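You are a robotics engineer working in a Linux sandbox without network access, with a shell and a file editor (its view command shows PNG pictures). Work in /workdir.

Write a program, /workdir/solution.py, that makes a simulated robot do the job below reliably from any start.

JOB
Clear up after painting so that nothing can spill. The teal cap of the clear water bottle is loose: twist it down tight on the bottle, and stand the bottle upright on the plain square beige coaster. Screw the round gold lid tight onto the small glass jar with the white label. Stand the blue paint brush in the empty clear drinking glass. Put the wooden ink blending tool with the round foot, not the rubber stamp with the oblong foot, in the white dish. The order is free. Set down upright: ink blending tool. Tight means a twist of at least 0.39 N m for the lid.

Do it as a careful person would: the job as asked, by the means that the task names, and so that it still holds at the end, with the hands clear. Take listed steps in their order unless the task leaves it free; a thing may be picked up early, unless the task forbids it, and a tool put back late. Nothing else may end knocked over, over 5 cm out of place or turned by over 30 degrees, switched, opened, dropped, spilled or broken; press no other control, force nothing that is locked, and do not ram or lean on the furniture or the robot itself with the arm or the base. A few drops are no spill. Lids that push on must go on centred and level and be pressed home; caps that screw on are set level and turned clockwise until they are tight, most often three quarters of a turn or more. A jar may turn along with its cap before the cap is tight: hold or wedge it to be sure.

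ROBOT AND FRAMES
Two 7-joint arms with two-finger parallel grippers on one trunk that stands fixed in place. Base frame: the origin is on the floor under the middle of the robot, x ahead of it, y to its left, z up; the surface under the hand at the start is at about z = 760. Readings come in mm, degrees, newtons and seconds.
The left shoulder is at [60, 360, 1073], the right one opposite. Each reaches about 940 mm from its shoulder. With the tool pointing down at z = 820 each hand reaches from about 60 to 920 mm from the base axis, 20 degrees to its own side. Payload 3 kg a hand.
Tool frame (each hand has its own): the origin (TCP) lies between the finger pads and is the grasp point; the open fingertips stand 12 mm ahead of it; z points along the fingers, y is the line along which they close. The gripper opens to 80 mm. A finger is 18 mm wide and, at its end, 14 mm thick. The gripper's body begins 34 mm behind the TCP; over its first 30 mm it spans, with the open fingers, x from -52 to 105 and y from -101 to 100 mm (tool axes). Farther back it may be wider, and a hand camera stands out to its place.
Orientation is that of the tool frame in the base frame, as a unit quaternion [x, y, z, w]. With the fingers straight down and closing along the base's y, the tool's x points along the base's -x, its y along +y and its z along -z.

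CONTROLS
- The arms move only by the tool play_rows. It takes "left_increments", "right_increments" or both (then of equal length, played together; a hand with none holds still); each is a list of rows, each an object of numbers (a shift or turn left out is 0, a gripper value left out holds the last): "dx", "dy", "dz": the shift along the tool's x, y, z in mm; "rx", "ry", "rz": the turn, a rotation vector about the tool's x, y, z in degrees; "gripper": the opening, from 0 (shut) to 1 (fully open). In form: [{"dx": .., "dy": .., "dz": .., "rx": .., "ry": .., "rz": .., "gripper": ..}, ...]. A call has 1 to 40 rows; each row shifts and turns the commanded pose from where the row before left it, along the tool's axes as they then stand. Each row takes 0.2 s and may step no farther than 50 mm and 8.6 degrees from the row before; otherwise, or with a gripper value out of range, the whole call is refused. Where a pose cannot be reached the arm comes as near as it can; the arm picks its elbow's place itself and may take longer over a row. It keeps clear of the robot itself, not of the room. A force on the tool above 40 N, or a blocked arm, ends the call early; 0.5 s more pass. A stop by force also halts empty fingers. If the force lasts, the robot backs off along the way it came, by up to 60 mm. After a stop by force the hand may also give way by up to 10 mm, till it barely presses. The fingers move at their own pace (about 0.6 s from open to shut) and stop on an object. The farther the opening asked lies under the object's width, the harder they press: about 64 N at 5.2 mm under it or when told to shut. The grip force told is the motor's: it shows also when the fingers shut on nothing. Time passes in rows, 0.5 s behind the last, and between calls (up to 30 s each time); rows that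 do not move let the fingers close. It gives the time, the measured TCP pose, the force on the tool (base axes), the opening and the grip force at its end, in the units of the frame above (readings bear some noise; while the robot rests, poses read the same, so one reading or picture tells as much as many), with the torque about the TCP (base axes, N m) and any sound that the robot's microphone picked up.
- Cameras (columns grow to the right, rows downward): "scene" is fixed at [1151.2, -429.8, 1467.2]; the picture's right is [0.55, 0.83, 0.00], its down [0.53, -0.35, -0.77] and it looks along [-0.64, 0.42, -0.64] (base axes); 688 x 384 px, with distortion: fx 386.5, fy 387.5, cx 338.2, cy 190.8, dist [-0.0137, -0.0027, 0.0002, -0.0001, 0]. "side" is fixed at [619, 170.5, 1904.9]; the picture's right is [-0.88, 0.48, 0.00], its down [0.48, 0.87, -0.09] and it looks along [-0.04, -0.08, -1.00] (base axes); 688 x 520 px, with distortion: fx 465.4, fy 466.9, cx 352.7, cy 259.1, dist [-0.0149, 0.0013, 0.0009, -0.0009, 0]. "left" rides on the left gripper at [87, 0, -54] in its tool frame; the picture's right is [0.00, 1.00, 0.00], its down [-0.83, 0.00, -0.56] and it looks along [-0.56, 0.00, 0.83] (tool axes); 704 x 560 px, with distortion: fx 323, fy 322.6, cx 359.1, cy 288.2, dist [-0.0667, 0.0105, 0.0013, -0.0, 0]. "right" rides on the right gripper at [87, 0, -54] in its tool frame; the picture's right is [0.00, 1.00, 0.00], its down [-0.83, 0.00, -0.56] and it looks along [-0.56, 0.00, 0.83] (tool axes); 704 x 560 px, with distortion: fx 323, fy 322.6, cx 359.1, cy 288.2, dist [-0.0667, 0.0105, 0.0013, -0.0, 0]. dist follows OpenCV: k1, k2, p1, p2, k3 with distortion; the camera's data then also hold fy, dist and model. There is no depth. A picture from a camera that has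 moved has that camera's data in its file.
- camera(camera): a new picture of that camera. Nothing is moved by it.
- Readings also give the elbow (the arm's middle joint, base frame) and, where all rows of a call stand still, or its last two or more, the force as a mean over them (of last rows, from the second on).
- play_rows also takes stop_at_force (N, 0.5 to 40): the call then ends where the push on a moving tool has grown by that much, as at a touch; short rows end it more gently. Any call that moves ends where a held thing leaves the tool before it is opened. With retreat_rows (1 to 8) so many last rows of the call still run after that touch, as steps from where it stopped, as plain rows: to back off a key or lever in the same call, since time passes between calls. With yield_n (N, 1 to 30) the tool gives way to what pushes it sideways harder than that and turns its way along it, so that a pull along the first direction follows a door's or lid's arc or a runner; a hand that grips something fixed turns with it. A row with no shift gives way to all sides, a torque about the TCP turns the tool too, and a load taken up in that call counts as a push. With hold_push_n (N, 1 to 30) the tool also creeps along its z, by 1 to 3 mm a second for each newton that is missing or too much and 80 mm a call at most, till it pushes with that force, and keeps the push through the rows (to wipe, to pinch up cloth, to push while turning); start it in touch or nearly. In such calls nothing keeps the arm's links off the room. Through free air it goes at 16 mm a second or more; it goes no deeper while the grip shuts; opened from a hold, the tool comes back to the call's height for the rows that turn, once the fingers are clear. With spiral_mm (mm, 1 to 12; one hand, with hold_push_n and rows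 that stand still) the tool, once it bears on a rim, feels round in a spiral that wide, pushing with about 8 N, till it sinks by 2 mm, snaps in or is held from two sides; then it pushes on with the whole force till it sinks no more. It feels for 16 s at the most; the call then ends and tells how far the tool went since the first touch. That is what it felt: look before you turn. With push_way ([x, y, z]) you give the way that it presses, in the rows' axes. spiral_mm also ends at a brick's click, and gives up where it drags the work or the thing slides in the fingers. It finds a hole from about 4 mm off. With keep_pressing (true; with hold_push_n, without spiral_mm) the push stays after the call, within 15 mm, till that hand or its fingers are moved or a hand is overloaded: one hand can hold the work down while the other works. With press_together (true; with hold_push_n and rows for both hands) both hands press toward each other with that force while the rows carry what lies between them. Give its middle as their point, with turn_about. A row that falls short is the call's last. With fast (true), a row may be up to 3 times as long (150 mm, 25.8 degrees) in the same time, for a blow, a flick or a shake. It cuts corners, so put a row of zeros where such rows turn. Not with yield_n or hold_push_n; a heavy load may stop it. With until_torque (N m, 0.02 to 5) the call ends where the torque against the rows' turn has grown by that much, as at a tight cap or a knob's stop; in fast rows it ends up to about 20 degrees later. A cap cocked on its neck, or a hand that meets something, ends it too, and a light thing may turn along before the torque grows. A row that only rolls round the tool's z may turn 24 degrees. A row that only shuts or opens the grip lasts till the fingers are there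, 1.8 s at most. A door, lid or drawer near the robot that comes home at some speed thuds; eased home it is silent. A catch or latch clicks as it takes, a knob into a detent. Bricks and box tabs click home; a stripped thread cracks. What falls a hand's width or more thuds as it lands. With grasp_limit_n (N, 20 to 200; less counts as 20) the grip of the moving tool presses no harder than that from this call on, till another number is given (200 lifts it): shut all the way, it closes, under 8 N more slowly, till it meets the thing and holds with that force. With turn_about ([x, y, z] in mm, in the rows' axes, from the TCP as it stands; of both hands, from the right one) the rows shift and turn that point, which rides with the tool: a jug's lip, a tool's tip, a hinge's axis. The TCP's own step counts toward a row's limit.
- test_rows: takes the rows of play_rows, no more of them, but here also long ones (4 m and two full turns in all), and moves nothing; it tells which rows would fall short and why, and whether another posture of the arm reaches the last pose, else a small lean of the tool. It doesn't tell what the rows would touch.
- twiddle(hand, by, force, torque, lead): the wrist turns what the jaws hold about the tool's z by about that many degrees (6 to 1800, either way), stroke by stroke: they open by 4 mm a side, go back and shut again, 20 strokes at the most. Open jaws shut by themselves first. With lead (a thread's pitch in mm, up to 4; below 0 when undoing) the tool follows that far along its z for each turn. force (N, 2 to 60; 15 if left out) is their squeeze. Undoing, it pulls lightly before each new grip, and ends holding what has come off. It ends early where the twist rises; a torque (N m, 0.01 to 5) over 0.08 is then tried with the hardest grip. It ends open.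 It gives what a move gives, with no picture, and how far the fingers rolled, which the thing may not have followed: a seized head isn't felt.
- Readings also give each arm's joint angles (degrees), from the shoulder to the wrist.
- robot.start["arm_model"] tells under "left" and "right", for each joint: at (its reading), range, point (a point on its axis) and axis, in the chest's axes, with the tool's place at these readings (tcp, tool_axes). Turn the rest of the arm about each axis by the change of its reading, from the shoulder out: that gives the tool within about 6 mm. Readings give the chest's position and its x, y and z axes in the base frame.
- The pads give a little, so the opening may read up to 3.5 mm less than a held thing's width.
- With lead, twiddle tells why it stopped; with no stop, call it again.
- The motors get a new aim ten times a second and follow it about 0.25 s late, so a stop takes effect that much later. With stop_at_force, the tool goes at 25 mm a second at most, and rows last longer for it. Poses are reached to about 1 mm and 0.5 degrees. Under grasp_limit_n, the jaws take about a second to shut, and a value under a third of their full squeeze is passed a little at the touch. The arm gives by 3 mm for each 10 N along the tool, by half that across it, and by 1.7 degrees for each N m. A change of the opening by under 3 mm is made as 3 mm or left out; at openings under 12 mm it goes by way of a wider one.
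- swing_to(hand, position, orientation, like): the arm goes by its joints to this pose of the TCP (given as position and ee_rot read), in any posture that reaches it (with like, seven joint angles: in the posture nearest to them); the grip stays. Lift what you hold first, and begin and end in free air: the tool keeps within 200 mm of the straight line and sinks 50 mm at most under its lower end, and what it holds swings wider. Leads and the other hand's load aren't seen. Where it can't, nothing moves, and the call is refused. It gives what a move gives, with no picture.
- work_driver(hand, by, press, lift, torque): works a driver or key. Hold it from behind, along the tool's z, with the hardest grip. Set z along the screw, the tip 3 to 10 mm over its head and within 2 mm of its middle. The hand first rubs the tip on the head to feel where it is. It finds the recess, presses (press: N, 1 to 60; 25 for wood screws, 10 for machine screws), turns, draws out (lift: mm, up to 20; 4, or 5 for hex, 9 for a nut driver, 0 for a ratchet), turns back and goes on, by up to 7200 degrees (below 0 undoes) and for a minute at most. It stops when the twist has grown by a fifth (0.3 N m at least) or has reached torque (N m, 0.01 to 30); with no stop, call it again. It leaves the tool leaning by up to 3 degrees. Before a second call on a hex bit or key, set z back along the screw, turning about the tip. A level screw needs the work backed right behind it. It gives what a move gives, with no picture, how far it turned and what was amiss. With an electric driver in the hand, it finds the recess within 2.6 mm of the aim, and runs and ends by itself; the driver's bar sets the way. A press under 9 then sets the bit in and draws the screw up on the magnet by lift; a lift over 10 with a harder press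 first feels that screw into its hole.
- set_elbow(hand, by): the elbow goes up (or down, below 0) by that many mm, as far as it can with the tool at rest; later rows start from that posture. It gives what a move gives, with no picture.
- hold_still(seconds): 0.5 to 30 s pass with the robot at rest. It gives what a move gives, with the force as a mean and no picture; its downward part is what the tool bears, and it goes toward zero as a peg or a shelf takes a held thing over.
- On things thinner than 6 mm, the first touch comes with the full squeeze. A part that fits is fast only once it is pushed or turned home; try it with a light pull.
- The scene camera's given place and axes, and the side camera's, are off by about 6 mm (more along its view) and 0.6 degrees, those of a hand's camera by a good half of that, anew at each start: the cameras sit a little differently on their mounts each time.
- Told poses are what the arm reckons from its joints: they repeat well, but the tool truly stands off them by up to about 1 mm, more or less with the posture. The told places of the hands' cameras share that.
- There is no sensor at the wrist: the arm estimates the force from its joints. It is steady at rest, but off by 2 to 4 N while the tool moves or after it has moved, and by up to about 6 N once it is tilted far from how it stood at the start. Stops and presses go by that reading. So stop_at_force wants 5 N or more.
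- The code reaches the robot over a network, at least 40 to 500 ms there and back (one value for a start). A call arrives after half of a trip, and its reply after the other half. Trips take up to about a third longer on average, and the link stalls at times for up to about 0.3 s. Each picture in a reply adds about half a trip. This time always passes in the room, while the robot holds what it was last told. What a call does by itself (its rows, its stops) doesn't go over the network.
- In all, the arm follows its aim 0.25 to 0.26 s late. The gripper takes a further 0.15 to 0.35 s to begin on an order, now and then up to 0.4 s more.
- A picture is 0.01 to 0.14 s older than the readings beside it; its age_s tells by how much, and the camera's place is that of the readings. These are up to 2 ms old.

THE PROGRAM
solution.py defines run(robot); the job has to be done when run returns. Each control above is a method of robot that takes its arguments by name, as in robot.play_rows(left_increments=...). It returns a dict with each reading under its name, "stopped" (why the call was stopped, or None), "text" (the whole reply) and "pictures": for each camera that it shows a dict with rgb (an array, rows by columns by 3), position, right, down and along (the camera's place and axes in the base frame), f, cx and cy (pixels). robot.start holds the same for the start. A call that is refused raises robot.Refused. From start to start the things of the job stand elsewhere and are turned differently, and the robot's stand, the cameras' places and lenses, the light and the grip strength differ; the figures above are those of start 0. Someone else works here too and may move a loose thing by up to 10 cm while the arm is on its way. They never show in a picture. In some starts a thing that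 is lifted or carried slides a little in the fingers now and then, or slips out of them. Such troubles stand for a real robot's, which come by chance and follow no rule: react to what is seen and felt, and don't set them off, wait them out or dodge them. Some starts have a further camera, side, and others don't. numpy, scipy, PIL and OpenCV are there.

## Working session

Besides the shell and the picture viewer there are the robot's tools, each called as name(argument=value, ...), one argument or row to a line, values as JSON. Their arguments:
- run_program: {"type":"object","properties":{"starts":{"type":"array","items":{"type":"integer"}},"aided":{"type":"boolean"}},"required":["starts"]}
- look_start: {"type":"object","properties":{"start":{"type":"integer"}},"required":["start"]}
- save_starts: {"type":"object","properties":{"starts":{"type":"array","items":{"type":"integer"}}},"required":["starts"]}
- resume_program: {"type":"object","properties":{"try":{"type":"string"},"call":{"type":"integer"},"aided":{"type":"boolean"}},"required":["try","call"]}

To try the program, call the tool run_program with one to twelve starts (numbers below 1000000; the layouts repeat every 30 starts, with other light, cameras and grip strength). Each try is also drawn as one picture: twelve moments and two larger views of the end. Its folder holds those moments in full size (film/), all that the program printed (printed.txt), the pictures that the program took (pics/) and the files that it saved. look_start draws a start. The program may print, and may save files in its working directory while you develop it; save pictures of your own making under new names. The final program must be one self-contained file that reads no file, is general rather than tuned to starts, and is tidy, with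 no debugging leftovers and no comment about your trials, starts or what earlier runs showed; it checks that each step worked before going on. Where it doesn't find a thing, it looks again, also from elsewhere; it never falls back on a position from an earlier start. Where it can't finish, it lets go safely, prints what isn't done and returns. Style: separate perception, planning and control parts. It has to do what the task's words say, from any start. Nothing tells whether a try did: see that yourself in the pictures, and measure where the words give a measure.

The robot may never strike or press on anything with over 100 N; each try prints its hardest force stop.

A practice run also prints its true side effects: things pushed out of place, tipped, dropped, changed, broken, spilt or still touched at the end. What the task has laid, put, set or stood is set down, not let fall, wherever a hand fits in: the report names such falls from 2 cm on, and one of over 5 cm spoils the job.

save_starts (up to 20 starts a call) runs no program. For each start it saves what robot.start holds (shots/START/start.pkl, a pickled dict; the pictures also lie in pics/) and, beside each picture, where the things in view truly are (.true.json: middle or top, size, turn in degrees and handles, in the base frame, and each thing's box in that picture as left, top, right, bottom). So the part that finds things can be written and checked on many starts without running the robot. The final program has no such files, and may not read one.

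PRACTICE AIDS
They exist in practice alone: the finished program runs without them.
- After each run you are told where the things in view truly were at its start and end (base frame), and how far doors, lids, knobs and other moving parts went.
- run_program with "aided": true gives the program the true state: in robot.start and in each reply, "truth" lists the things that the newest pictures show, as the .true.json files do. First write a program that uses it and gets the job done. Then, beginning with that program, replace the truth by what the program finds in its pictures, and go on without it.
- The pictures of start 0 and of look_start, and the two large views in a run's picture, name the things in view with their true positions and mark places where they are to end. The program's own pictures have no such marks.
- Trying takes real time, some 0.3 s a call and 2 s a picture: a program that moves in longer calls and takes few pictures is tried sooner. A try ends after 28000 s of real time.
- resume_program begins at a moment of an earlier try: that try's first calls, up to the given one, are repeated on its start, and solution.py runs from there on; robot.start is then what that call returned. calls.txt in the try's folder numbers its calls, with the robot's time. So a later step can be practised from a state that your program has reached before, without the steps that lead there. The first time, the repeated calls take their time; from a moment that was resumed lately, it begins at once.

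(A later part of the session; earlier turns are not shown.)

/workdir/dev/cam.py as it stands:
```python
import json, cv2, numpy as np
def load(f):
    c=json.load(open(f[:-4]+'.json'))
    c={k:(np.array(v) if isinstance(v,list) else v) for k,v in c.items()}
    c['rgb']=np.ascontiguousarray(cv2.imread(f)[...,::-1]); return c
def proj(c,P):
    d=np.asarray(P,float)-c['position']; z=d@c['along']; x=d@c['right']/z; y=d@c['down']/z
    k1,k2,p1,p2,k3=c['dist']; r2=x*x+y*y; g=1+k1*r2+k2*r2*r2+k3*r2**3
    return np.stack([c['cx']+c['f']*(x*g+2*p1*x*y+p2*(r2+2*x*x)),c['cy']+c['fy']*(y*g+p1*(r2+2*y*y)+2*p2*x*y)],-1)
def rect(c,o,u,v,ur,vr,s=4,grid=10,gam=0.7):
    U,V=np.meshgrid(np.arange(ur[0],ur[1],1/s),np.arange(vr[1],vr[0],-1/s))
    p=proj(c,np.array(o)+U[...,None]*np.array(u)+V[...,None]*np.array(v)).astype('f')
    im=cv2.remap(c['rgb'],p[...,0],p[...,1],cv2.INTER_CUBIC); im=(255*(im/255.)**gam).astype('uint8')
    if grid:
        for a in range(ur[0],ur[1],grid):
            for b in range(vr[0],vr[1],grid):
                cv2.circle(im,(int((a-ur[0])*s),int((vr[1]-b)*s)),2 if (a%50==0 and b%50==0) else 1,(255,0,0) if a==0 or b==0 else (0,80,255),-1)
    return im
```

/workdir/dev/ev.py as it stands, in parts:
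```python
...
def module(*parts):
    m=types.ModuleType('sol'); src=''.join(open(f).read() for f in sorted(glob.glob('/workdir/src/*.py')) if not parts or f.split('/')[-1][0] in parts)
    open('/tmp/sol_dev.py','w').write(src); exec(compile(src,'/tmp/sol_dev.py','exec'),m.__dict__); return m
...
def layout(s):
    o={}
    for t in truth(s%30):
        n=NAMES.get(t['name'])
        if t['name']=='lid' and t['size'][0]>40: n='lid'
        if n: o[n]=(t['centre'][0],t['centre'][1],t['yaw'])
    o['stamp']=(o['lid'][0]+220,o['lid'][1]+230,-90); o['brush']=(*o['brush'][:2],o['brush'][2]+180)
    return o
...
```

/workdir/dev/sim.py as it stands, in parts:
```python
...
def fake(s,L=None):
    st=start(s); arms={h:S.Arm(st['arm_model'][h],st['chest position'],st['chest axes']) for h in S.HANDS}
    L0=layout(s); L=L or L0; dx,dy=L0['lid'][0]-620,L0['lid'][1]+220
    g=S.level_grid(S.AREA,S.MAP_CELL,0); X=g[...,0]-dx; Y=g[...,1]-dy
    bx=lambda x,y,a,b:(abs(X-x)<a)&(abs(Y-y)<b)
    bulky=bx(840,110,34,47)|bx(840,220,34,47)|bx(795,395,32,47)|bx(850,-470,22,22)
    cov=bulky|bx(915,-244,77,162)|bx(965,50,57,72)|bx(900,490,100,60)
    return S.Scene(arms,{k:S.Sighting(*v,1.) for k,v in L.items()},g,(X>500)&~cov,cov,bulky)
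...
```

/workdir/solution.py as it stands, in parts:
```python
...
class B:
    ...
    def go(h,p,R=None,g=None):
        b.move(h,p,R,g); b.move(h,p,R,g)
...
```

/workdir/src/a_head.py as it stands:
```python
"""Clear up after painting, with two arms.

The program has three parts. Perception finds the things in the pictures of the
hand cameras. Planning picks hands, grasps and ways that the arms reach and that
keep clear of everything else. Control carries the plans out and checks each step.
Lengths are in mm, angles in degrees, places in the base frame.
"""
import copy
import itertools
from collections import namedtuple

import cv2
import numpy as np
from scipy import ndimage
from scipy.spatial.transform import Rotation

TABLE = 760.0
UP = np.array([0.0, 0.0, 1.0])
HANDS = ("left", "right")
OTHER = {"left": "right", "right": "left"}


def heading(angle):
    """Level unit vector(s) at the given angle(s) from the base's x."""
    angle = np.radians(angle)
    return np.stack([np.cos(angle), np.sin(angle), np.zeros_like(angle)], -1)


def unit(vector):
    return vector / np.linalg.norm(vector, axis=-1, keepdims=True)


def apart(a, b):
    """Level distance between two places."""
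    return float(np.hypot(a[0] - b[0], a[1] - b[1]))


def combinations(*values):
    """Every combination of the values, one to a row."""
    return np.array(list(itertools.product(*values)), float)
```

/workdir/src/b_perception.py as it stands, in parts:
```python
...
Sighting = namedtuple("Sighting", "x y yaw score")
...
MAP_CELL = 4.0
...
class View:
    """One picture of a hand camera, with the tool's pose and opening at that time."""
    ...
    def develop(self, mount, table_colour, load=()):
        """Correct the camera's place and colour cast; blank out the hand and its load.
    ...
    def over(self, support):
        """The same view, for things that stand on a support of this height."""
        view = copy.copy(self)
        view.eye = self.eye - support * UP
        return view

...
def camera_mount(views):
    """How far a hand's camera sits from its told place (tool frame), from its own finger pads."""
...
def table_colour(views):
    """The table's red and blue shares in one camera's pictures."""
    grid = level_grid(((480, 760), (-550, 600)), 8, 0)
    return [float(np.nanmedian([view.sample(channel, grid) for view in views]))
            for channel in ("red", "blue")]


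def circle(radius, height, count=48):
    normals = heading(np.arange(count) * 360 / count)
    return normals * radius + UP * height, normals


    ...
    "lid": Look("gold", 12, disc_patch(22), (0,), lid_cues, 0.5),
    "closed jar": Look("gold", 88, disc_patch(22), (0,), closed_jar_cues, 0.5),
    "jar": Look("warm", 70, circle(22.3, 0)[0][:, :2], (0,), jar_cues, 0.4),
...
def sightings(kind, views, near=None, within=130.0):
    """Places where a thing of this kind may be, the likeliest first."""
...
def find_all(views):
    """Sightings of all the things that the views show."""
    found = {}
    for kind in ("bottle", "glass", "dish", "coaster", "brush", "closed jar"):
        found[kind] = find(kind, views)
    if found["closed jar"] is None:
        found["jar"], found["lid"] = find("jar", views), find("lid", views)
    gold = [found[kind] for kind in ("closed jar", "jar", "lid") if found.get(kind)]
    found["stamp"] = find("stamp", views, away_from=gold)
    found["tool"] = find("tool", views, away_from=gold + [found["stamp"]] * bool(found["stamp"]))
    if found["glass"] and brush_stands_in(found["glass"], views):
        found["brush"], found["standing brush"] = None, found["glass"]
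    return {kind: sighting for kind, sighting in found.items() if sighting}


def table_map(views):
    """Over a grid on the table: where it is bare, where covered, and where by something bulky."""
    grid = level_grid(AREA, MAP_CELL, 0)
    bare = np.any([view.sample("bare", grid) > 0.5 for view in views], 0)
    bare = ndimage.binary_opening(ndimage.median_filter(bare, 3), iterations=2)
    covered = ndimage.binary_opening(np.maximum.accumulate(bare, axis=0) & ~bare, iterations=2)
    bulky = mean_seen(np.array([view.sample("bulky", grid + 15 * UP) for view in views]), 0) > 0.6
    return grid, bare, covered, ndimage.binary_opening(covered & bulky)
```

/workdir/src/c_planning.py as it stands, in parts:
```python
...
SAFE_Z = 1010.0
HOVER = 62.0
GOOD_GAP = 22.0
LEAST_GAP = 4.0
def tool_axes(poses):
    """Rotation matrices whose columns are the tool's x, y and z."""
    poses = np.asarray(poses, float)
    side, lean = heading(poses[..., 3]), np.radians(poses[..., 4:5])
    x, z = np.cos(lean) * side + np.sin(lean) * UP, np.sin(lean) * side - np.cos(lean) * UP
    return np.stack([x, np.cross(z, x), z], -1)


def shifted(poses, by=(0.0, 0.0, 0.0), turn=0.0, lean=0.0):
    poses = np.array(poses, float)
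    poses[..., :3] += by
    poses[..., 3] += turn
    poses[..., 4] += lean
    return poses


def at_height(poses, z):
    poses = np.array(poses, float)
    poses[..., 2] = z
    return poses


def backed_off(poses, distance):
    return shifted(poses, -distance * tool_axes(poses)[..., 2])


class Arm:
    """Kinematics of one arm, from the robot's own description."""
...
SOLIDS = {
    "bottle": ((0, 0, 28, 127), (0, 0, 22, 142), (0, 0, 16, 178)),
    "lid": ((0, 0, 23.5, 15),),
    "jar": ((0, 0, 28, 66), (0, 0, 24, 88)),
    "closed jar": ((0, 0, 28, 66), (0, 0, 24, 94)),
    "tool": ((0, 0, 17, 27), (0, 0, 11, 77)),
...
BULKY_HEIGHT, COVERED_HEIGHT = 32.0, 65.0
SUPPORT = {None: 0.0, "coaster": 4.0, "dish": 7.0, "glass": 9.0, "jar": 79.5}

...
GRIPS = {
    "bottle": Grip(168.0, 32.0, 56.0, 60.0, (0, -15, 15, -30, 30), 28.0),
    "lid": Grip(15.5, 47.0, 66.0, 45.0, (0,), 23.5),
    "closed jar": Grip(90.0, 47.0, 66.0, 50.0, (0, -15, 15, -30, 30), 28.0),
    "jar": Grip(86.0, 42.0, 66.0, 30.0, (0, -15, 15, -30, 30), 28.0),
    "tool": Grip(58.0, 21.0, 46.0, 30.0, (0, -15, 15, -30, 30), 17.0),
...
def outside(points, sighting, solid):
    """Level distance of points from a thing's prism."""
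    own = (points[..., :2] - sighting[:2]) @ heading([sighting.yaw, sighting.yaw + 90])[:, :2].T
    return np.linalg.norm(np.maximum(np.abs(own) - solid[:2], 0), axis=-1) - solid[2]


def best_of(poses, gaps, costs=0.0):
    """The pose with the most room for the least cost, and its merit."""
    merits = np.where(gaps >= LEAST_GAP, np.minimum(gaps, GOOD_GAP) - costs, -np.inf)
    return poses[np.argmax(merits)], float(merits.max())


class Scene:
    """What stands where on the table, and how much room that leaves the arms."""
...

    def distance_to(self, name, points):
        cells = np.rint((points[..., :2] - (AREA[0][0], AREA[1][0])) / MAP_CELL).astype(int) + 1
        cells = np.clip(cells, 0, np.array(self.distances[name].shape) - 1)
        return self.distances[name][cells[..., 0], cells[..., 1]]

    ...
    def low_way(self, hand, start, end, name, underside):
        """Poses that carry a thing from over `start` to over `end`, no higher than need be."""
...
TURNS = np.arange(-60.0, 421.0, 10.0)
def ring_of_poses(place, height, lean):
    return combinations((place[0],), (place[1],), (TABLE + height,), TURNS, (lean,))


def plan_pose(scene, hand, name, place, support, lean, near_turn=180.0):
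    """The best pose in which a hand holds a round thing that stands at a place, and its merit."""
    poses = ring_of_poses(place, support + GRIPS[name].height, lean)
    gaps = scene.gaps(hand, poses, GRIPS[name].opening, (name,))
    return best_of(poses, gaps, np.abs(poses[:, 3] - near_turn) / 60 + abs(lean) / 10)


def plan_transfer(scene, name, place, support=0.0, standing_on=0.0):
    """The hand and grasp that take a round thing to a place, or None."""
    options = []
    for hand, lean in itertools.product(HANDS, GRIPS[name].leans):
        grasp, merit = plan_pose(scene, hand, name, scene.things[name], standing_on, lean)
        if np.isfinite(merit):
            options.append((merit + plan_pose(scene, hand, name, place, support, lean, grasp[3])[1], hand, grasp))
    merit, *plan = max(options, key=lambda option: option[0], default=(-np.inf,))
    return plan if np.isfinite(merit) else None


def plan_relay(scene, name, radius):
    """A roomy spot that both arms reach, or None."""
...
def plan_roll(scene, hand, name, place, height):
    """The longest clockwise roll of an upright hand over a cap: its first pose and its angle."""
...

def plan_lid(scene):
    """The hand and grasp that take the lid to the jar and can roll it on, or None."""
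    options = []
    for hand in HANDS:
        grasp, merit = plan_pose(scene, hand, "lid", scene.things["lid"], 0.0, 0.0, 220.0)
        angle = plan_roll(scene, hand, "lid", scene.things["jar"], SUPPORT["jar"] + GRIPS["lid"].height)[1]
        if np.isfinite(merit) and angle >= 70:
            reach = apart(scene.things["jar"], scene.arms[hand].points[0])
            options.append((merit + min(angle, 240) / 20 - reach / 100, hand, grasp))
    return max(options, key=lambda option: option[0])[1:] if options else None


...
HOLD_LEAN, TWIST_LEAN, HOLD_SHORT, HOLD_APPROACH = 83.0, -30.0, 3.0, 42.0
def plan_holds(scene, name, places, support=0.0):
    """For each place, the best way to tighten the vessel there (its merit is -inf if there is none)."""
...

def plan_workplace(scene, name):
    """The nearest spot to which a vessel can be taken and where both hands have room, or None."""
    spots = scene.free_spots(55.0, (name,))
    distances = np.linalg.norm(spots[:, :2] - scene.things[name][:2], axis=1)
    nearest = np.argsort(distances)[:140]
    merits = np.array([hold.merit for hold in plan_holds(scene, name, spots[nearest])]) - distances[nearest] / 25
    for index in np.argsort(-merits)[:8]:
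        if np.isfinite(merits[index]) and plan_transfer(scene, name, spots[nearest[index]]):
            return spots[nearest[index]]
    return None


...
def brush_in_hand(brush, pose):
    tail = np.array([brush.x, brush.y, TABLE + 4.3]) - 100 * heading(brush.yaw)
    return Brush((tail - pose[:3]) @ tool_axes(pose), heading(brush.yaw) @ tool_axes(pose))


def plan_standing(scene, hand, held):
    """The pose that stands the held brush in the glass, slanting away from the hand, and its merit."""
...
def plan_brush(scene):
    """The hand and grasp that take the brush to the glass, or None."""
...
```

```bash
cd /workdir && cat > src/d_control.py <<'EOF'
# ======================================================================================
# Control
# ======================================================================================

# The most that one row may shift (mm) and turn (degrees).
BRISK, STEADY, SLOW, CREEP = (45.0, 8.0), (22.0, 6.0), (5.0, 4.0), (1.5, 4.0)
TOUCH_N, PRESS_N, HOLD_N, FULL_GRIP_N = 7.0, 12.0, 40.0, 200.0
TIGHT_NM, FIRM_NM = 0.8, 0.52
SAME_PLACE = 12.0

PARK = {"left": (330, 600, 1120, 180, 0), "right": (330, -600, 1120, 180, 0)}
VIEWPOINTS = [{"right": (630, y, 1125, 180, 15), "left": (630, y + 500, 1125, 180, 15)} for y in (-380, -210, -40)]
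MORE_VIEWPOINTS = [{"right": (x, y, 1060, 180, 5), "left": (x, y + 560, 1060, 180, 5)}
                   for y in (-450, -290, -120, 0) for x in (540, 740)]


class Trouble(Exception):
    """A step has not worked, so the table has to be looked at anew."""


def required(plan, complaint):
    if plan is None:
        raise Trouble(complaint)
    return plan


class Hands:
    """The robot's controls and readings, in terms of poses."""

    def __init__(self, robot):
        self.robot, self.readings = robot, dict(robot.start)
        self.turns = dict.fromkeys(HANDS, 180.0)

    def axes(self, hand):
        return Rotation.from_quat(self.readings[f"{hand}_ee_rot"]).as_matrix()

    def pose(self, hand):
        axes = self.axes(hand)
        turn, lean = np.degrees([np.arctan2(axes[0, 1], -axes[1, 1]), np.arctan2(axes[2, 0], -axes[2, 2])])
        turn += 360 * round((self.turns[hand] - turn) / 360)
        return np.array([*self.readings[f"{hand}_position"], turn, lean])

    def opening(self, hand):
        return self.readings[f"{hand}_opening"]

    def twist(self, hand):
        """The clockwise torque that this hand puts on what the other one holds."""
        return (self.readings[f"{hand}_wrist_torque"][2] - self.readings[f"{OTHER[hand]}_wrist_torque"][2]) / 2

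    def view(self, hand):
        self.readings.update(self.robot.camera(camera=hand))
        return View(self.readings["pictures"][hand], self.pose(hand)[:3], self.axes(hand), self.opening(hand))

    def play(self, rows, **options):
        """Play each hand's rows; tells why they were stopped, or None."""
        try:
            self.readings.update(self.robot.play_rows(
                **{f"{hand}_increments": own for hand, own in rows.items()}, **options))
        except self.robot.Refused as refusal:
            raise Trouble(f"a move was refused: {refusal}") from refusal
        return self.readings["stopped"]

    def _rows(self, hand, stations):
        places = np.vstack([self.pose(hand)[:3], stations[:, :3]])
        axes = np.concatenate([[self.axes(hand)], tool_axes(stations)])
        shifts = np.einsum("ni,nij->nj", np.diff(places, axis=0), axes[:-1])
        turns = Rotation.from_matrix(axes[:-1].transpose(0, 2, 1) @ axes[1:]).as_rotvec(degrees=True)
        return [dict(zip(("dx", "dy", "dz", "rx", "ry", "rz"), row)) for row in np.hstack([shifts, turns]).tolist()]

    def follow(self, ways, pace, **options):
        """Lead each hand through its poses, easing in and out; tells why it was stopped, or None."""
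        ways = {hand: np.vstack([self.pose(hand), way]) for hand, way in ways.items()}
        marks = {}
        for hand, way in ways.items():
            steps = np.diff(way, axis=0, prepend=way[:1])
            marks[hand] = np.cumsum(np.maximum(np.linalg.norm(steps[:, :3], axis=1) / pace[0],
                                               np.linalg.norm(steps[:, 3:], axis=1) / pace[1]) + 1e-6)
        count = int(max(own[-1] for own in marks.values())) + 3
        speeds = np.minimum(np.arange(1, count + 1), np.arange(count, 0, -1)).clip(0, 3)
        for shares in np.array_split(np.cumsum(speeds) / speeds.sum(), (count + 39) // 40):
            rows = {}
            for hand, way in ways.items():
                stations = np.stack([np.interp(shares * marks[hand][-1], marks[hand], part) for part in way.T], 1)
                rows[hand] = self._rows(hand, stations)
                self.turns[hand] = (stations[0, 3] + stations[-1, 3]) / 2
            if self.play(rows, **options):
                break
        return self.readings["stopped"]

    def move_all(self, ways, pace=BRISK):
        """Go through free air, and make sure of arriving."""
        for _ in range(2):
            stopped = self.follow(ways, pace)
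            if stopped:
                raise Trouble(f"a move was stopped: {stopped}")
            ways = {hand: np.atleast_2d(way)[-1] for hand, way in ways.items()}
            if all(np.abs(self.pose(hand) - end).max() < 5 for hand, end in ways.items()):
                return
        raise Trouble("a pose was not reached")

    def move(self, hand, way, pace=BRISK):
        self.move_all({hand: way}, pace)

    def rise(self, hand, pace=BRISK):
        if self.pose(hand)[2] < SAFE_Z - 5:
            self.move(hand, at_height(self.pose(hand), SAFE_Z), pace)

    def travel(self, hand, pose, pace=BRISK):
        """Go up, across above everything, and straight down to the pose."""
        self.rise(hand, pace)
        self.move(hand, at_height(pose, max(pose[2], SAFE_Z + abs(pose[4]) / 2)), pace)
        self.move(hand, pose, STEADY)

    def approach(self, hand, pose):
        """Go the last stretch to a pose gently, giving up at a touch."""
        for _ in range(3):
            if not self.follow({hand: pose}, SLOW, stop_at_force=TOUCH_N):
                self.move(hand, pose, SLOW)
                return
            if np.linalg.norm(self.pose(hand)[:3] - pose[:3]) < 2.5:
                return
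        raise Trouble("something is in the hand's way")

    def feel_down(self, hand, pose):
        """Sink till the hand or its load touches; tells how far above the pose that is."""
        for _ in range(3):
            before = self.pose(hand)[2]
            touched = self.follow({hand: shifted(pose, -7 * UP)}, CREEP, stop_at_force=TOUCH_N)
            height = self.pose(hand)[2]
            if not touched or height < pose[2] + 2 or before - height < 1:
                break
        return height - pose[2]

    def set_opening(self, hand, opening):
        if abs(self.opening(hand) - opening) > 3:
            self.play({hand: [{"gripper": opening / 80}, {}]})

    def squeeze(self, hand, width, force):
        """Shut the fingers on something that should be this wide."""
        self.play({hand: [{"gripper": 0.0}, {}, {}]}, grasp_limit_n=force)
        if not self.holds(hand, width):
            raise Trouble(f"the fingers shut to {self.opening(hand):.0f} mm instead of {width:.0f}")

    def holds(self, hand, width):
        return -5.0 < self.opening(hand) - width < 3.5


# What a hand carries: its name, the pose it was taken at, and its underside and outline (tool frame).
Load = namedtuple("Load", "name grasp underside outline")


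class Worker:
    """Looks, takes, carries and sets down, and keeps the scene up to date."""

    def __init__(self, robot):
        start = robot.start
        self.hands = Hands(robot)
        self.arms = {hand: Arm(start["arm_model"][hand], start["chest position"], start["chest axes"])
                     for hand in HANDS}
        self.cameras, self.loads, self.scene = {}, {}, None

    def _views_from(self, viewpoints):
        views = {hand: [] for hand in HANDS}
        for poses in viewpoints:
            self.hands.move_all(poses)
            for hand in HANDS:
                views[hand].append(self.hands.view(hand))
        if not self.cameras:
            self.cameras = {hand: (camera_mount(own), table_colour(own)) for hand, own in views.items()}
        return [view.develop(*self.cameras[hand]) for hand, own in views.items() for view in own]

    def survey(self):
        """Look the table over, and again from elsewhere if a thing is missing."""
        for hand in HANDS:
            self.hands.rise(hand)
            self.hands.set_opening(hand, 80)
        views = self._views_from(VIEWPOINTS)
        things = find_all(views)
        if missing(things):
            views += self._views_from(MORE_VIEWPOINTS)
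            things = find_all(views)
        self.scene = Scene(self.arms, things, *table_map(views))

    def look_at(self, hand, name, within=20.0):
        """Find a thing anew with this hand's camera; tells how far it is from where it was, or None."""
        outlines = [self.loads[hand].outline] if hand in self.loads else []
        view = self.hands.view(hand).develop(*self.cameras[hand], outlines)
        before = self.scene.things[name]
        now = find(name, [view.over(self.scene.support(name))], before, within)
        if now is None:
            return None
        self.scene.things[name] = now
        return np.array([now.x - before.x, now.y - before.y, 0.0])

    def confirm(self, hand, name):
        """As look_at, for a thing that has to be about where it was."""
        shift = self.look_at(hand, name)
        if shift is None or np.linalg.norm(shift) > SAME_PLACE:
            raise Trouble(f"the {name} is no longer seen where it was")
        return shift

    def hover(self, hand, name, grasp):
        """Bring the hand over a grasp and look; tells how far the thing is from where it was."""
        self.hands.rise(hand)
        self.hands.rise(OTHER[hand])
        self.hands.move(OTHER[hand], PARK[OTHER[hand]])
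        self.hands.set_opening(hand, max(GRIPS[name].opening, 56))
        self.hands.travel(hand, shifted(grasp, HOVER * UP))
        shift = self.confirm(hand, name)
        self.hands.set_opening(hand, GRIPS[name].opening)
        return shift

    def grasp(self, hand, name, grasp):
        """Shut the hand on a round thing from above."""
        grasp = shifted(grasp, self.hover(hand, name, grasp))
        self.hands.move(hand, shifted(grasp, 32 * UP), STEADY)
        self.hands.approach(hand, grasp)
        self.hands.squeeze(hand, GRIPS[name].width, GRIPS[name].force)

    def take(self, hand, name, grasp):
        self.grasp(hand, name, grasp)
        grip, axes = GRIPS[name], self.hands.axes(hand)
        outline = [circle(radius + 3, level - grip.height, 16)[0]
                   for _, _, radius, top in SOLIDS[name] for level in (-3, top)]
        self.loads[hand] = Load(name, self.hands.pose(hand), circle(grip.foot, -grip.height, 12)[0] @ axes,
                                np.vstack(outline) @ axes)

    def check_load(self, hand):
        name = self.loads[hand].name
        if not self.hands.holds(hand, GRIPS[name].width):
            raise Trouble(f"the {name} has slipped")

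    def carry(self, hand, pose):
        """Carry the load, low over the table, to above a pose."""
        load = self.loads[hand]
        way = self.scene.low_way(hand, self.hands.pose(hand), pose, load.name, load.underside)
        self.hands.move(hand, way[0], SLOW)
        self.check_load(hand)
        self.hands.move(hand, way, STEADY)
        self.check_load(hand)

    def carry_to(self, hand, target, plan, looking_height):
        """Carry the load over a target, following that if it was moved; gives the pose to set it down at."""
        for _ in range(3):
            pose = required(plan(), f"there is no room for the hand at the {target}")
            self.carry(hand, pose)
            self.hands.move(hand, at_height(pose, max(self.hands.pose(hand)[2], TABLE + looking_height)), STEADY)
            shift = self.look_at(hand, target)
            if shift is not None and np.linalg.norm(shift) < SAME_PLACE:
                self.hands.move(hand, at_height(shifted(pose, shift), self.hands.pose(hand)[2]), STEADY)
                return shifted(pose, shift)
            if shift is None and self.look_at(hand, target, 125.0) is None:
                self.hands.rise(hand, STEADY)
                required(self.look_at(hand, target, 125.0), f"the {target} is no longer seen")
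        raise Trouble(f"the {target} does not stay in its place")

    def set_down(self, hand, pose):
        """Lower the load till it stands, let go and rise."""
        name = self.loads[hand].name
        self.hands.follow({hand: shifted(pose, 8 * UP)}, SLOW, stop_at_force=TOUCH_N)
        self.hands.feel_down(hand, pose)
        self.hands.set_opening(hand, GRIPS[name].opening)
        del self.loads[hand]
        self.scene.things[name] = Sighting(*pose[:2], 0.0, 1.0)
        self.hands.move(hand, shifted(self.hands.pose(hand), 35 * UP), STEADY)

    def shift(self, name, place, spin=0.0):
        """Take a round thing to a bare place, turning it by about `spin`; tells by how much it did turn."""
        hand, grasp = required(plan_transfer(self.scene, name, place, spin=spin), f"the {name} cannot be moved")
        self.take(hand, name, grasp)
        pose = plan_pose(self.scene, hand, name, place, 0.0, grasp[4], grasp[3] + spin)[0]
        self.carry(hand, pose)
        self.set_down(hand, pose)
        return pose[3] - grasp[3]

    def stand_on(self, name, target):
        """Stand a round thing in the middle of a target, by way of the other hand if need be."""
        scene, support = self.scene, SUPPORT[target]
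        if not plan_transfer(scene, name, scene.things[target], support):
            self.shift(name, required(plan_relay(scene, name, 45.0), f"there is no room to pass the {name} on"))
        hand, grasp = required(plan_transfer(scene, name, scene.things[target], support),
                               f"no hand can take the {name} to the {target}")

        def plan():
            pose, merit = plan_pose(scene, hand, name, scene.things[target], support, grasp[4], grasp[3])
            return pose if np.isfinite(merit) else None

        self.take(hand, name, grasp)
        self.set_down(hand, self.carry_to(hand, target, plan, 130.0))

    def let_go(self):
        """Put back what a hand still carries, and get both hands clear."""
        for hand in HANDS:
            load = self.loads.get(hand)
            if load and self.hands.opening(hand) > 3:
                if apart(self.hands.pose(hand), load.grasp) > 5:
                    self.hands.travel(hand, shifted(load.grasp, 30 * UP), STEADY)
                self.set_down(hand, load.grasp)
            self.loads.pop(hand, None)
            if self.hands.readings[f"{hand}_grasp_force"] > 5:
                self.hands.set_opening(hand, min(self.hands.opening(hand) + 16, 80))
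            self.hands.rise(hand)


class Job(Worker):
    """The four tasks."""

    def __init__(self, robot):
        super().__init__(robot)
        self.run_down, self.tight = set(), set()
        self.jar_home, self.jar_spin = None, 0.0

    def open_tasks(self):
        """What is still to do, by the latest look: descriptions, each with the step that does it."""
        things = self.scene.things

        def within(name, place, distance):
            return name in things and place is not None and apart(things[name], place) < distance

        tasks = (
            ("the ink blending tool does not stand in the dish", self.put_tool_away,
             within("tool", things.get("dish"), 28)),
            ("the bottle's cap is not tight", self.close_bottle, "bottle" in self.tight),
            ("the bottle does not stand on the coaster", self.put_bottle_away,
             within("bottle", things.get("coaster"), 14)),
            ("the gold lid is not tight on the jar", self.close_jar, "closed jar" in self.tight & things.keys()),
            ("the jar is not back in its place", self.put_jar_back, self.jar_home is None),
            ("the brush does not stand in the glass", self.put_brush_away, "standing brush" in things))
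        return {description: step for description, step, done in tasks if not done}

    def expect(self, *names):
        for name in names:
            required(self.scene.things.get(name), f"the {name} is not found")

    def put_tool_away(self):
        self.expect("tool", "dish")
        self.stand_on("tool", "dish")

    def put_bottle_away(self):
        self.expect("bottle", "coaster")
        if "bottle" not in self.run_down:
            raise Trouble("the bottle cannot be lifted by its loose cap")
        self.stand_on("bottle", "coaster")

    def close_bottle(self):
        self.expect("bottle")
        scene = self.scene
        if "bottle" not in self.run_down:
            hand, first, angle = required(plan_cap_roll(scene), "there is no room for a hand over the bottle")
            self.grasp(hand, "bottle", first)
            self.roll_down(hand, "bottle", angle)
        if plan_hold(scene, "bottle").merit < 0:
            coaster = scene.things.get("coaster")
            if coaster and plan_holds(scene, "bottle", [coaster[:2]], SUPPORT["coaster"])[0].merit >= 0:
                self.stand_on("bottle", "coaster")
            else:
                self.shift("bottle", required(plan_workplace(scene, "bottle"), "there is no room to hold the bottle"))
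        self.tighten("bottle")

    def close_jar(self):
        scene = self.scene
        if "closed jar" not in scene.things:
            self.tight.discard("closed jar")
            self.put_lid_on()
        if plan_hold(scene, "closed jar").merit < 0:
            spot = required(plan_workplace(scene, "closed jar"), "there is no room to hold the jar")
            self.jar_home = self.jar_home or scene.things["closed jar"]
            self.jar_spin += self.shift("closed jar", spot)
        self.tighten("closed jar")

    def put_jar_back(self):
        self.expect("closed jar")
        if apart(self.scene.things["closed jar"], self.jar_home) > SAME_PLACE:
            self.jar_spin += self.shift("closed jar", self.jar_home, -self.jar_spin)
        self.jar_home = None

    def put_lid_on(self):
        self.expect("lid", "jar")
        scene, hands = self.scene, self.hands
        hand, grasp = required(plan_lid(scene), "no hand can take the lid to the jar")
        self.take(hand, "lid", grasp)

        def roll():
            return plan_roll(scene, hand, "lid", scene.things["jar"], SUPPORT["jar"] + GRIPS["lid"].height)

        seat = self.carry_to(hand, "jar", lambda: roll()[0], 150.0)
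        seat[2] = self.loads[hand].grasp[2] + SUPPORT["jar"]
        hands.move(hand, shifted(seat, 25 * UP), STEADY)
        hands.move(hand, shifted(seat, 16 * UP), SLOW)
        if hands.feel_down(hand, seat) > 3.5:
            hands.play({hand: [{}] * 5}, hold_push_n=8, spiral_mm=5)
            if hands.pose(hand)[2] - seat[2] > 3.5:
                raise Trouble("the lid does not sink onto the jar")
        self.roll_down(hand, "closed jar", roll()[1])
        del self.loads[hand], scene.things["lid"], scene.things["jar"]

    def roll_down(self, hand, name, angle):
        """Run the gripped cap down its thread while pressing the vessel to the table, and let go."""
        hands = self.hands
        hands.play({hand: [{}] * 8}, hold_push_n=PRESS_N)
        hands.turns[hand] -= angle / 2
        stopped = hands.play({hand: [{"rz": 8.0}] * int(min(angle, 235) / 8)}, hold_push_n=PRESS_N)
        if stopped:
            raise Trouble(f"the cap does not turn: {stopped}")
        hands.play({hand: [{"dz": -0.3 * PRESS_N}]})
        hands.set_opening(hand, GRIPS[name].opening)
        self.run_down.add(name)
        self.scene.things[name] = Sighting(*hands.pose(hand)[:2], 0.0, 1.0)
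        hands.move(hand, shifted(hands.pose(hand), 35 * UP), STEADY)

    def tighten(self, name):
        """Hold the vessel from the side with one hand, and twist its cap tight with the other."""
        scene, hands = self.scene, self.hands
        hold = plan_hold(scene, name)
        holder = required(hold.holder, f"there is no room to hold the {name}")
        twister = OTHER[holder]
        cap = np.array([*scene.things[name][:2], TABLE + scene.support(name) + GRIPS[name].height,
                        hold.pose[3], TWIST_LEAN])
        hands.rise(holder)
        hands.rise(twister)
        hands.move(holder, PARK[holder])
        hands.set_opening(holder, 80)
        hands.set_opening(twister, GRIPS[name].opening)
        hands.travel(twister, backed_off(cap, 170))
        shift = self.confirm(twister, name)
        side, cap = shifted(hold.pose, shift), shifted(cap, shift)
        hands.travel(holder, backed_off(side, HOLD_APPROACH))
        try:
            self.confirm(twister, name)
            hands.approach(holder, side)
            hands.squeeze(holder, 2 * GRIPS[name].foot, HOLD_N)
            hands.move(twister, backed_off(cap, HOVER), STEADY)
            self.confirm(twister, name)
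            cap[:2] = scene.things[name][:2]
            hands.approach(twister, cap)
            if not any(self.twist_stroke(twister, name, cap, hold) for _ in range(int(400 / (hold.first - hold.last)))):
                raise Trouble(f"the cap of the {name} does not get tight")
            self.tight.add(name)
        finally:
            hands.set_opening(twister, GRIPS[name].opening)
            if hands.pose(twister)[2] < cap[2] + 5:
                hands.move(twister, cap, STEADY)
            hands.move(twister, backed_off(cap, 190), STEADY)
            hands.set_opening(holder, 80)
            hands.move(holder, backed_off(side, HOLD_APPROACH), STEADY)
            hands.move(holder, at_height(hands.pose(holder), SAFE_Z + 40))
            hands.move_all(PARK)

    def twist_stroke(self, hand, name, cap, hold):
        """Twist the cap as far as one grip allows; tells whether it got tight."""
        hands = self.hands
        first, last = (shifted(cap, turn=turn - cap[3]) for turn in (hold.first, hold.last))
        hands.set_opening(hand, GRIPS[name].opening)
        hands.move(hand, first, STEADY)
        hands.move(hand, first, SLOW)
        slack = hands.twist(hand)
        hands.squeeze(hand, GRIPS[name].width, FULL_GRIP_N)
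        hands.follow({hand: last}, (5.0, 3.0), until_torque=0.35)
        firm_steps = 0
        for _ in range(25):
            twist = hands.twist(hand) - slack
            firm_steps += twist > FIRM_NM
            if twist > TIGHT_NM or firm_steps > 6:
                return True
            if hands.pose(hand)[3] < last[3] + 1:
                break
            hands.follow({hand: shifted(hands.pose(hand), turn=-3.5)}, SLOW)
        return False

    def take_brush(self, hand, grasp):
        """Pinch the lying brush, with the fingertips just over the table; tells how it lies in the hand."""
        hands, before = self.hands, self.scene.things["brush"]
        self.hover(hand, "brush", grasp)
        brush = self.scene.things["brush"]
        along = (grasp[:2] - before[:2]) @ heading(before.yaw)[:2]
        grasp = shifted(grasp, turn=(brush.yaw - before.yaw + 180) % 360 - 180)
        grasp[:2] = brush[:2] + along * heading(brush.yaw)[:2]
        hands.move(hand, shifted(grasp, 25 * UP), STEADY)
        hands.approach(hand, shifted(grasp, 4 * UP))
        if hands.feel_down(hand, grasp) > 2.5:
            raise Trouble("the fingers do not get down beside the brush")
        hands.move(hand, shifted(hands.pose(hand), 0.8 * UP), SLOW)
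        hands.squeeze(hand, GRIPS["brush"].width, GRIPS["brush"].force)
        held = brush_in_hand(brush, hands.pose(hand))
        line = held.tail + np.linspace(0, 200, 21)[:, None] * held.way
        self.loads[hand] = Load("brush", hands.pose(hand), line - 4.5 * UP @ hands.axes(hand),
                                (line[:, None] + combinations((0,), (-9, 9), (-8, 8))).reshape(-1, 3))
        return held

    def put_brush_away(self):
        self.expect("brush", "glass")
        scene, hands = self.scene, self.hands
        plan = plan_brush(scene)
        if plan is None:
            hand, grasp, lay = required(plan_brush_relay(scene), "no hand can take the brush to the glass")
            self.take_brush(hand, grasp)
            self.carry(hand, lay)
            self.set_down(hand, lay)
            return
        hand, grasp = plan
        held = self.take_brush(hand, grasp)
        hands.move(hand, shifted(hands.pose(hand), 15 * UP), SLOW)
        self.check_load(hand)
        pose = plan_standing(scene, hand, held)[0]
        hands.travel(hand, (*scene.things["glass"][:2], SAFE_Z, pose[3], grasp[4]), STEADY)
        required(self.look_at(hand, "glass", 125.0), "the glass is no longer seen")
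        pose, merit = plan_standing(scene, hand, held)
        if not np.isfinite(merit):
            raise Trouble("there is no room for the hand at the glass")
        hands.move(hand, shifted(pose, 185 * UP), STEADY)
        hands.move(hand, shifted(pose, 110 * UP), STEADY)
        self.check_load(hand)
        hands.follow({hand: shifted(pose, 8 * UP)}, SLOW, stop_at_force=TOUCH_N)
        if hands.feel_down(hand, shifted(pose, 4 * UP)) > 40:
            raise Trouble("the brush does not go into the glass")
        hands.set_opening(hand, 50)
        del self.loads[hand]
        hands.move(hand, backed_off(hands.pose(hand), 30), STEADY)
        hands.move(hand, at_height(hands.pose(hand), SAFE_Z + 70))


def run(robot):
    job, attempts = Job(robot), Counter()
    tasks = {"the table could not be looked at": None}
    for _ in range(MOST_STEPS):
        try:
            job.let_go()
            job.survey()
            tasks = job.open_tasks()
            worth_trying = [task for task in tasks if attempts[task] < MOST_ATTEMPTS]
            if not worth_trying:
                break
            task = min(worth_trying, key=lambda task: attempts[task] // 3)
            attempts[task] += 1
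            tasks[task]()
        except Trouble as trouble:
            print(f"Looking again, because {trouble}.")
    for task in tasks:
        print(f"Not done: {task}.")
    if not tasks:
        print("The job is done.")
EOF
python3 - <<'EOF'
import re
p='/workdir/src/a_head.py'; s=open(p).read()
s=s.replace("from collections import namedtuple","from collections import Counter, namedtuple"); open(p,'w').write(s)
p='/workdir/src/d_control.py'; s=open(p).read()
s=s.replace("SAME_PLACE = 12.0\n","SAME_PLACE = 12.0\nMOST_ATTEMPTS, MOST_STEPS = 6, 40\n"); open(p,'w').write(s)
p='/workdir/src/b_perception.py'; s=open(p).read()
s=s.replace('''def table_map(views):''','''def missing(things):
    """Whether a thing of the job is not among the sightings."""
    wanted = (("bottle",), ("coaster",), ("tool",), ("dish",), ("glass",), ("brush", "standing brush"),
              ("jar", "closed jar"), ("lid", "closed jar"))
    return not all(things.keys() & kinds for kinds in wanted)


def table_map(views):''')
open(p,'w').write(s)
p='/workdir/src/c_planning.py'; s=open(p).read()
s=s.replace('''SUPPORT = {None: 0.0, "coaster"''','''SUPPORT = {"coaster"''')
s=s.replace('''    def distance_to(self, name, points):''','''    def support(self, name):
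        """How high over the table a thing stands."""
        for base in ("coaster", "dish"):
            if base != name and base in self.things:
                if outside(np.array(self.things[name]), self.things[base], SOLIDS[base][0]) <= 0:
                    return SUPPORT[base]
        return 0.0

    def distance_to(self, name, points):''')
s=s.replace('''def plan_transfer(scene, name, place, support=0.0, standing_on=0.0):
    """The hand and grasp that take a round thing to a place, or None."""
    options = []
    for hand, lean in itertools.product(HANDS, GRIPS[name].leans):
        grasp, merit = plan_pose(scene, hand, name, scene.things[name], standing_on, lean)
        if np.isfinite(merit):
            options.append((merit + plan_pose(scene, hand, name, place, support, lean, grasp[3])[1], hand, grasp))
    merit, *plan = max(options, key=lambda option: option[0], default=(-np.inf,))
    return plan if np.isfinite(merit) else None
''','''def plan_transfer(scene, name, place, support=0.0, spin=0.0):
    """The hand and grasp that take a round thing to a place and turn it by about `spin`, or None."""
    options = []
    for hand, lean in itertools.product(HANDS, GRIPS[name].leans):
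        grasps, here = rated_poses(scene, hand, name, scene.things[name], scene.support(name), lean)
        there = rated_poses(scene, hand, name, place, support, lean)[1]
        merits = here + (there - spin_costs(TURNS[:, None] + spin)).max(1)
        options.append((merits.max(), hand, grasps[np.argmax(merits)]))
    return best_plan(options)
''')
s=s.replace('''def plan_pose(scene, hand, name, place, support, lean, near_turn=180.0):
    """The best pose in which a hand holds a round thing that stands at a place, and its merit."""
    poses = ring_of_poses(place, support + GRIPS[name].height, lean)
    gaps = scene.gaps(hand, poses, GRIPS[name].opening, (name,))
    return best_of(poses, gaps, np.abs(poses[:, 3] - near_turn) / 60 + abs(lean) / 10)
''','''def rated_poses(scene, hand, name, place, support, lean):
    """The poses in which a hand may hold a round thing that stands at a place, and their merits."""
    poses = ring_of_poses(place, support + GRIPS[name].height, lean)
    gaps = scene.gaps(hand, poses, GRIPS[name].opening, (name,))
    reach = apart(place, scene.arms[hand].points[0])
    return poses, merits_of(gaps, np.abs(TURNS - 180) / 60 + abs(lean) / 10 + reach / 200)


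def spin_costs(wanted_turn):
    return np.abs(TURNS - wanted_turn) / 15


def plan_pose(scene, hand, name, place, support, lean, wanted_turn):
    """The best of the rated poses near a turn, and its merit."""
    poses, merits = rated_poses(scene, hand, name, place, support, lean)
    merits = merits - spin_costs(wanted_turn)
    return poses[np.argmax(merits)], float(merits.max())
''')
s=s.replace('''def best_of(poses, gaps, costs=0.0):
    """The pose with the most room for the least cost, and its merit."""
    merits = np.where(gaps >= LEAST_GAP, np.minimum(gaps, GOOD_GAP) - costs, -np.inf)
    return poses[np.argmax(merits)], float(merits.max())
''','''def merits_of(gaps, costs):
    return np.where(gaps >= LEAST_GAP, np.minimum(gaps, GOOD_GAP) - costs, -np.inf)


def best_of(poses, gaps, costs):
    """The pose with the most room for the least cost, and its merit."""
    merits = merits_of(gaps, costs)
    return poses[np.argmax(merits)], float(merits.max())


def best_plan(options):
    """Of options (merit, ...), the rest of the best one, or None."""
    merit, *plan = max(options, key=lambda option: option[0], default=(-np.inf,))
    return plan if np.isfinite(merit) else None
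''')
s=s.replace('''    return max(options, key=lambda option: option[0])[1:] if options else None
''','''    return best_plan(options)
''')
s=s.replace('''    merit, *plan = max(options, key=lambda option: option[0], default=(-np.inf,))
    return plan if np.isfinite(merit) else None


def plan_brush_relay''','''    return best_plan(options)


def plan_brush_relay''')
s=s.replace('''def plan_lid(scene):''','''def plan_cap_roll(scene):
    """The hand that can roll the bottle's cap farthest, its first pose and the angle, or None."""
    options, bottle = [], scene.things["bottle"]
    for hand in HANDS:
        first, angle = plan_roll(scene, hand, "bottle", bottle, scene.support("bottle") + GRIPS["bottle"].height)
        if angle >= 40:
            options.append((min(angle, 240) - apart(bottle, scene.arms[hand].points[0]) / 10, hand, first, angle))
    return best_plan(options)


def plan_lid(scene):''')
s=s.replace('''        grasp, merit = plan_pose(scene, hand, "lid", scene.things["lid"], 0.0, 0.0, 220.0)
        angle = plan_roll(scene, hand, "lid", scene.things["jar"], SUPPORT["jar"] + GRIPS["lid"].height)[1]
        if np.isfinite(merit) and angle >= 70:
            reach = apart(scene.things["jar"], scene.arms[hand].points[0])
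            options.append((merit + min(angle, 240) / 20 - reach / 100, hand, grasp))
''','''        grasps, merits = rated_poses(scene, hand, "lid", scene.things["lid"], scene.support("lid"), 0.0)
        angle = plan_roll(scene, hand, "lid", scene.things["jar"], SUPPORT["jar"] + GRIPS["lid"].height)[1]
        if angle >= 70:
            reach = apart(scene.things["jar"], scene.arms[hand].points[0])
            options.append((merits.max() + min(angle, 240) / 20 - reach / 100, hand, grasps[np.argmax(merits)]))
''')
s=s.replace('''def plan_workplace(scene, name):''','''def plan_hold(scene, name):
    """The best way to tighten the vessel where it stands."""
    return plan_holds(scene, name, [scene.things[name][:2]], scene.support(name))[0]


def plan_workplace(scene, name):''')
open(p,'w').write(s)
EOF
cat > dev/build.sh <<'EOF'
#!/bin/bash
cd /workdir; cat src/*.py > solution.py
if [ "$1" = dev ]; then cat dev/probe.py >> solution.py; fi
if [ -n "$2" ]; then cat $2 >> solution.py; fi
python3 -m py_compile solution.py && (python3 -m pyflakes solution.py 2>/dev/null; wc -l solution.py); rm -rf __pycache__
EOF
chmod +x dev/build.sh
cat > dev/probe.py <<'EOF'


# ---------------- DEV PROBE ----------------
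import sys as _sys, time as _time, traceback as _tb
_N={'water bottle':'bottle','chipboard blank':'coaster','clip jar':'jar','paint brush':'brush','ink blending tool':'tool','sponge dish':'dish','brush water glass':'glass','rubber stamp':'stamp'}
_LOG=[None]; _T={}
def _log(*a): print(*a,file=_LOG[0],flush=True)
def _f(v,n=1): return ' '.join('%.*f'%(n,x) for x in v)
def _truth(o):
    tr=o.get('truth') or []
    if isinstance(tr,dict): tr=tr.get('things',[])
    out=[]
    for t in tr:
        if 'centre' not in t: continue
        n=_N.get(t['name'],t['name'])
        if n=='lid' and t['size'][0]<40: n='cap'
        if n.startswith('ink pad'): n+=str(round(t['centre'][1]/25))
        v=(*t['centre'],t.get('yaw',0),t.get('tilt',0))
        if n not in _T or max(abs(a-b) for a,b in zip(v,_T[n]))>0.5:
            if n in _T or n in _N.values() or n in('lid','cap'): out.append('%s(%s)'%(n,_f(v,0)))
            _T[n]=v
    return ' '.join(out)
class _Spy:
    def __init__(s,r): s.r=r; s.start=r.start; s.Refused=r.Refused; s.n=0; _log('START',_truth(r.start))
    def __getattr__(s,name):
        def call(**k):
            o=getattr(s.r,name)(**k); s.n+=1
            st=[f.name for f in _tb.extract_stack() if f.name not in('call','play','follow','move_all','run','<module>','<genexpr>','view')][-2:]
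            hs=[h for h in HANDS if h+'_increments' in k or k.get('camera')==h or k.get('hand')==h]
            txt=[]
            for h in hs:
                if h+'_position' not in o: continue
                A=Rotation.from_quat(o[h+'_ee_rot']).as_matrix()
                txt.append('%s[%s|%s] F%s Tz%.2f/%.2f o%.1f'%(h[0].upper(),_f(o[h+'_position']),_f(np.degrees([np.arctan2(A[0,1],-A[1,1])%(2*np.pi),np.arctan2(A[2,0],-A[2,2])]),0),_f(o[h+'_ft_force'],0),o[h+'_wrist_torque'][2],o[OTHER[h]+'_wrist_torque'][2],o[h+'_opening']))
            extra=[l[:130] for l in o['text'].split('\n') if l and not l.startswith(('left_','right_','chest','time_s')) and 'allow a turn' not in l and name!='camera']
            extra=['TOUCH' if 'as much as was asked' in l else l for l in extra]
            _log(s.n,'%.0fs'%o.get('time_s',0),'.'.join(st),'CAM' if name=='camera' else '',*txt,_truth(o),*(['!!']+extra if extra else []))
            return o
        return call
_find=find
def find(kind,views,near=None,within=130.0,**k):
    r=_find(kind,views,near,within,**k)
    if near is not None or r is None:
        t=_T.get({'closed jar':'lid','bottle':'cap'}.get(kind,kind))
        if near is not None: _log('  FIND',kind,r and _f(r[:3])+' s%.2f'%r.score,'err '+_f((r.x-t[0],r.y-t[1])) if r and t else '')
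    return r
_find_all=find_all
def find_all(views,*a,**k):
    t0=_time.process_time(); r=_find_all(views,*a,**k); out=[]
    for n,s in r.items():
        t=_T.get({'closed jar':'lid','bottle':'cap'}.get(n,n))
        out.append('%s(%s s%.2f%s)'%(n,_f(s[:3] if n in('brush',) else s[:2],0),s.score,' e%.1f'%apart(s,t) if t else ''))
    _log('  SURVEY',len(views),' '.join(out),'%.0fs'%(_time.process_time()-t0)); return r
_ti=Trouble.__init__
def _tinit(s,m): _ti(s,m); _log('  TROUBLE',m)
Trouble.__init__=_tinit
_run=run
def run(robot):
    _LOG[0]=open('log.txt','w')
    _run(_Spy(robot))
EOF
dev/build.sh dev && python3 - <<'EOF'
import sys; sys.path.insert(0,'/workdir/dev')
from ev import *
S=module()
for s in (1,9,13):
    t0=time.time(); V,cal=survey(S,f'/workdir/runs/005_start{s}'); L=layout(s)
    T=S.find_all(V); print(s,{k:(round(S.apart(v,L.get(k,(0,0))),1),round(v.score,2)) for k,v in T.items()},S.missing(T),time.time()-t0)
    g,bare,cov,bulky=S.table_map(V)
    im=np.stack([bulky,bare,cov],-1).astype('uint8')*200
    cv2.imwrite(f'/tmp/map{s}.png',cv2.resize(im[::-1,::-1,::-1],None,fx=2,fy=2,interpolation=0))
cv2.imwrite('/tmp/maps.png',np.vstack([cv2.imread(f'/tmp/map{s}.png') for s in (1,9,13)]))
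EOF
```

```text
1511 solution.py
1 {'bottle': (1.3, 0.75), 'glass': (0.5, 0.8), 'dish': (0.8, 0.81), 'coaster': (0.6, 0.82), 'brush': (1.8, 0.75), 'jar': (2.0, 0.79), 'lid': (0.6, 0.88), 'stamp': (1.9, 0.45), 'tool': (0.6, 0.81)} False 6.434484004974365
9 {'bottle': (1.0, 0.87), 'glass': (1.2, 0.78), 'dish': (2.1, 0.65), 'coaster': (2.1, 0.81), 'brush': (4.5, 0.68), 'jar': (2.1, 0.59), 'lid': (2.9, 0.8), 'stamp': (2.3, 0.43), 'tool': (1.6, 0.89)} False 6.128004550933838
13 {'bottle': (2.2, 0.88), 'glass': (2.5, 0.5), 'dish': (1.2, 0.63), 'coaster': (3.5, 0.74), 'brush': (4.2, 0.75), 'jar': (2.0, 0.72), 'lid': (3.6, 0.86), 'stamp': (1.9, 0.46), 'tool': (1.7, 0.61)} False 5.882390975952148
```

View /tmp/maps.png

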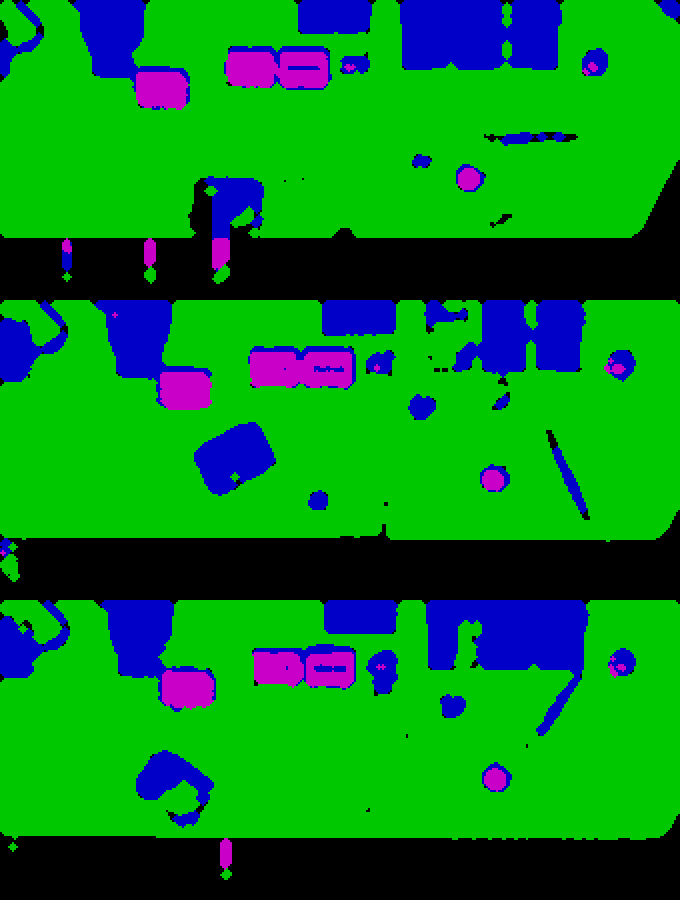

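```bash
cd /workdir && python3 - <<'EOF'
p='/workdir/src/b_perception.py'; s=open(p).read()
s=s.replace('''    bare = ndimage.binary_opening(ndimage.median_filter(bare, 3), iterations=2)
''','''    regions = ndimage.label(ndimage.binary_opening(ndimage.median_filter(bare, 3), iterations=2))[0]
    bare = (regions > 0) & (np.bincount(regions.ravel())[regions] * MAP_CELL ** 2 > 100 ** 2)
''')
open(p,'w').write(s)
EOF
dev/build.sh dev
```

```text
1512 solution.py
```

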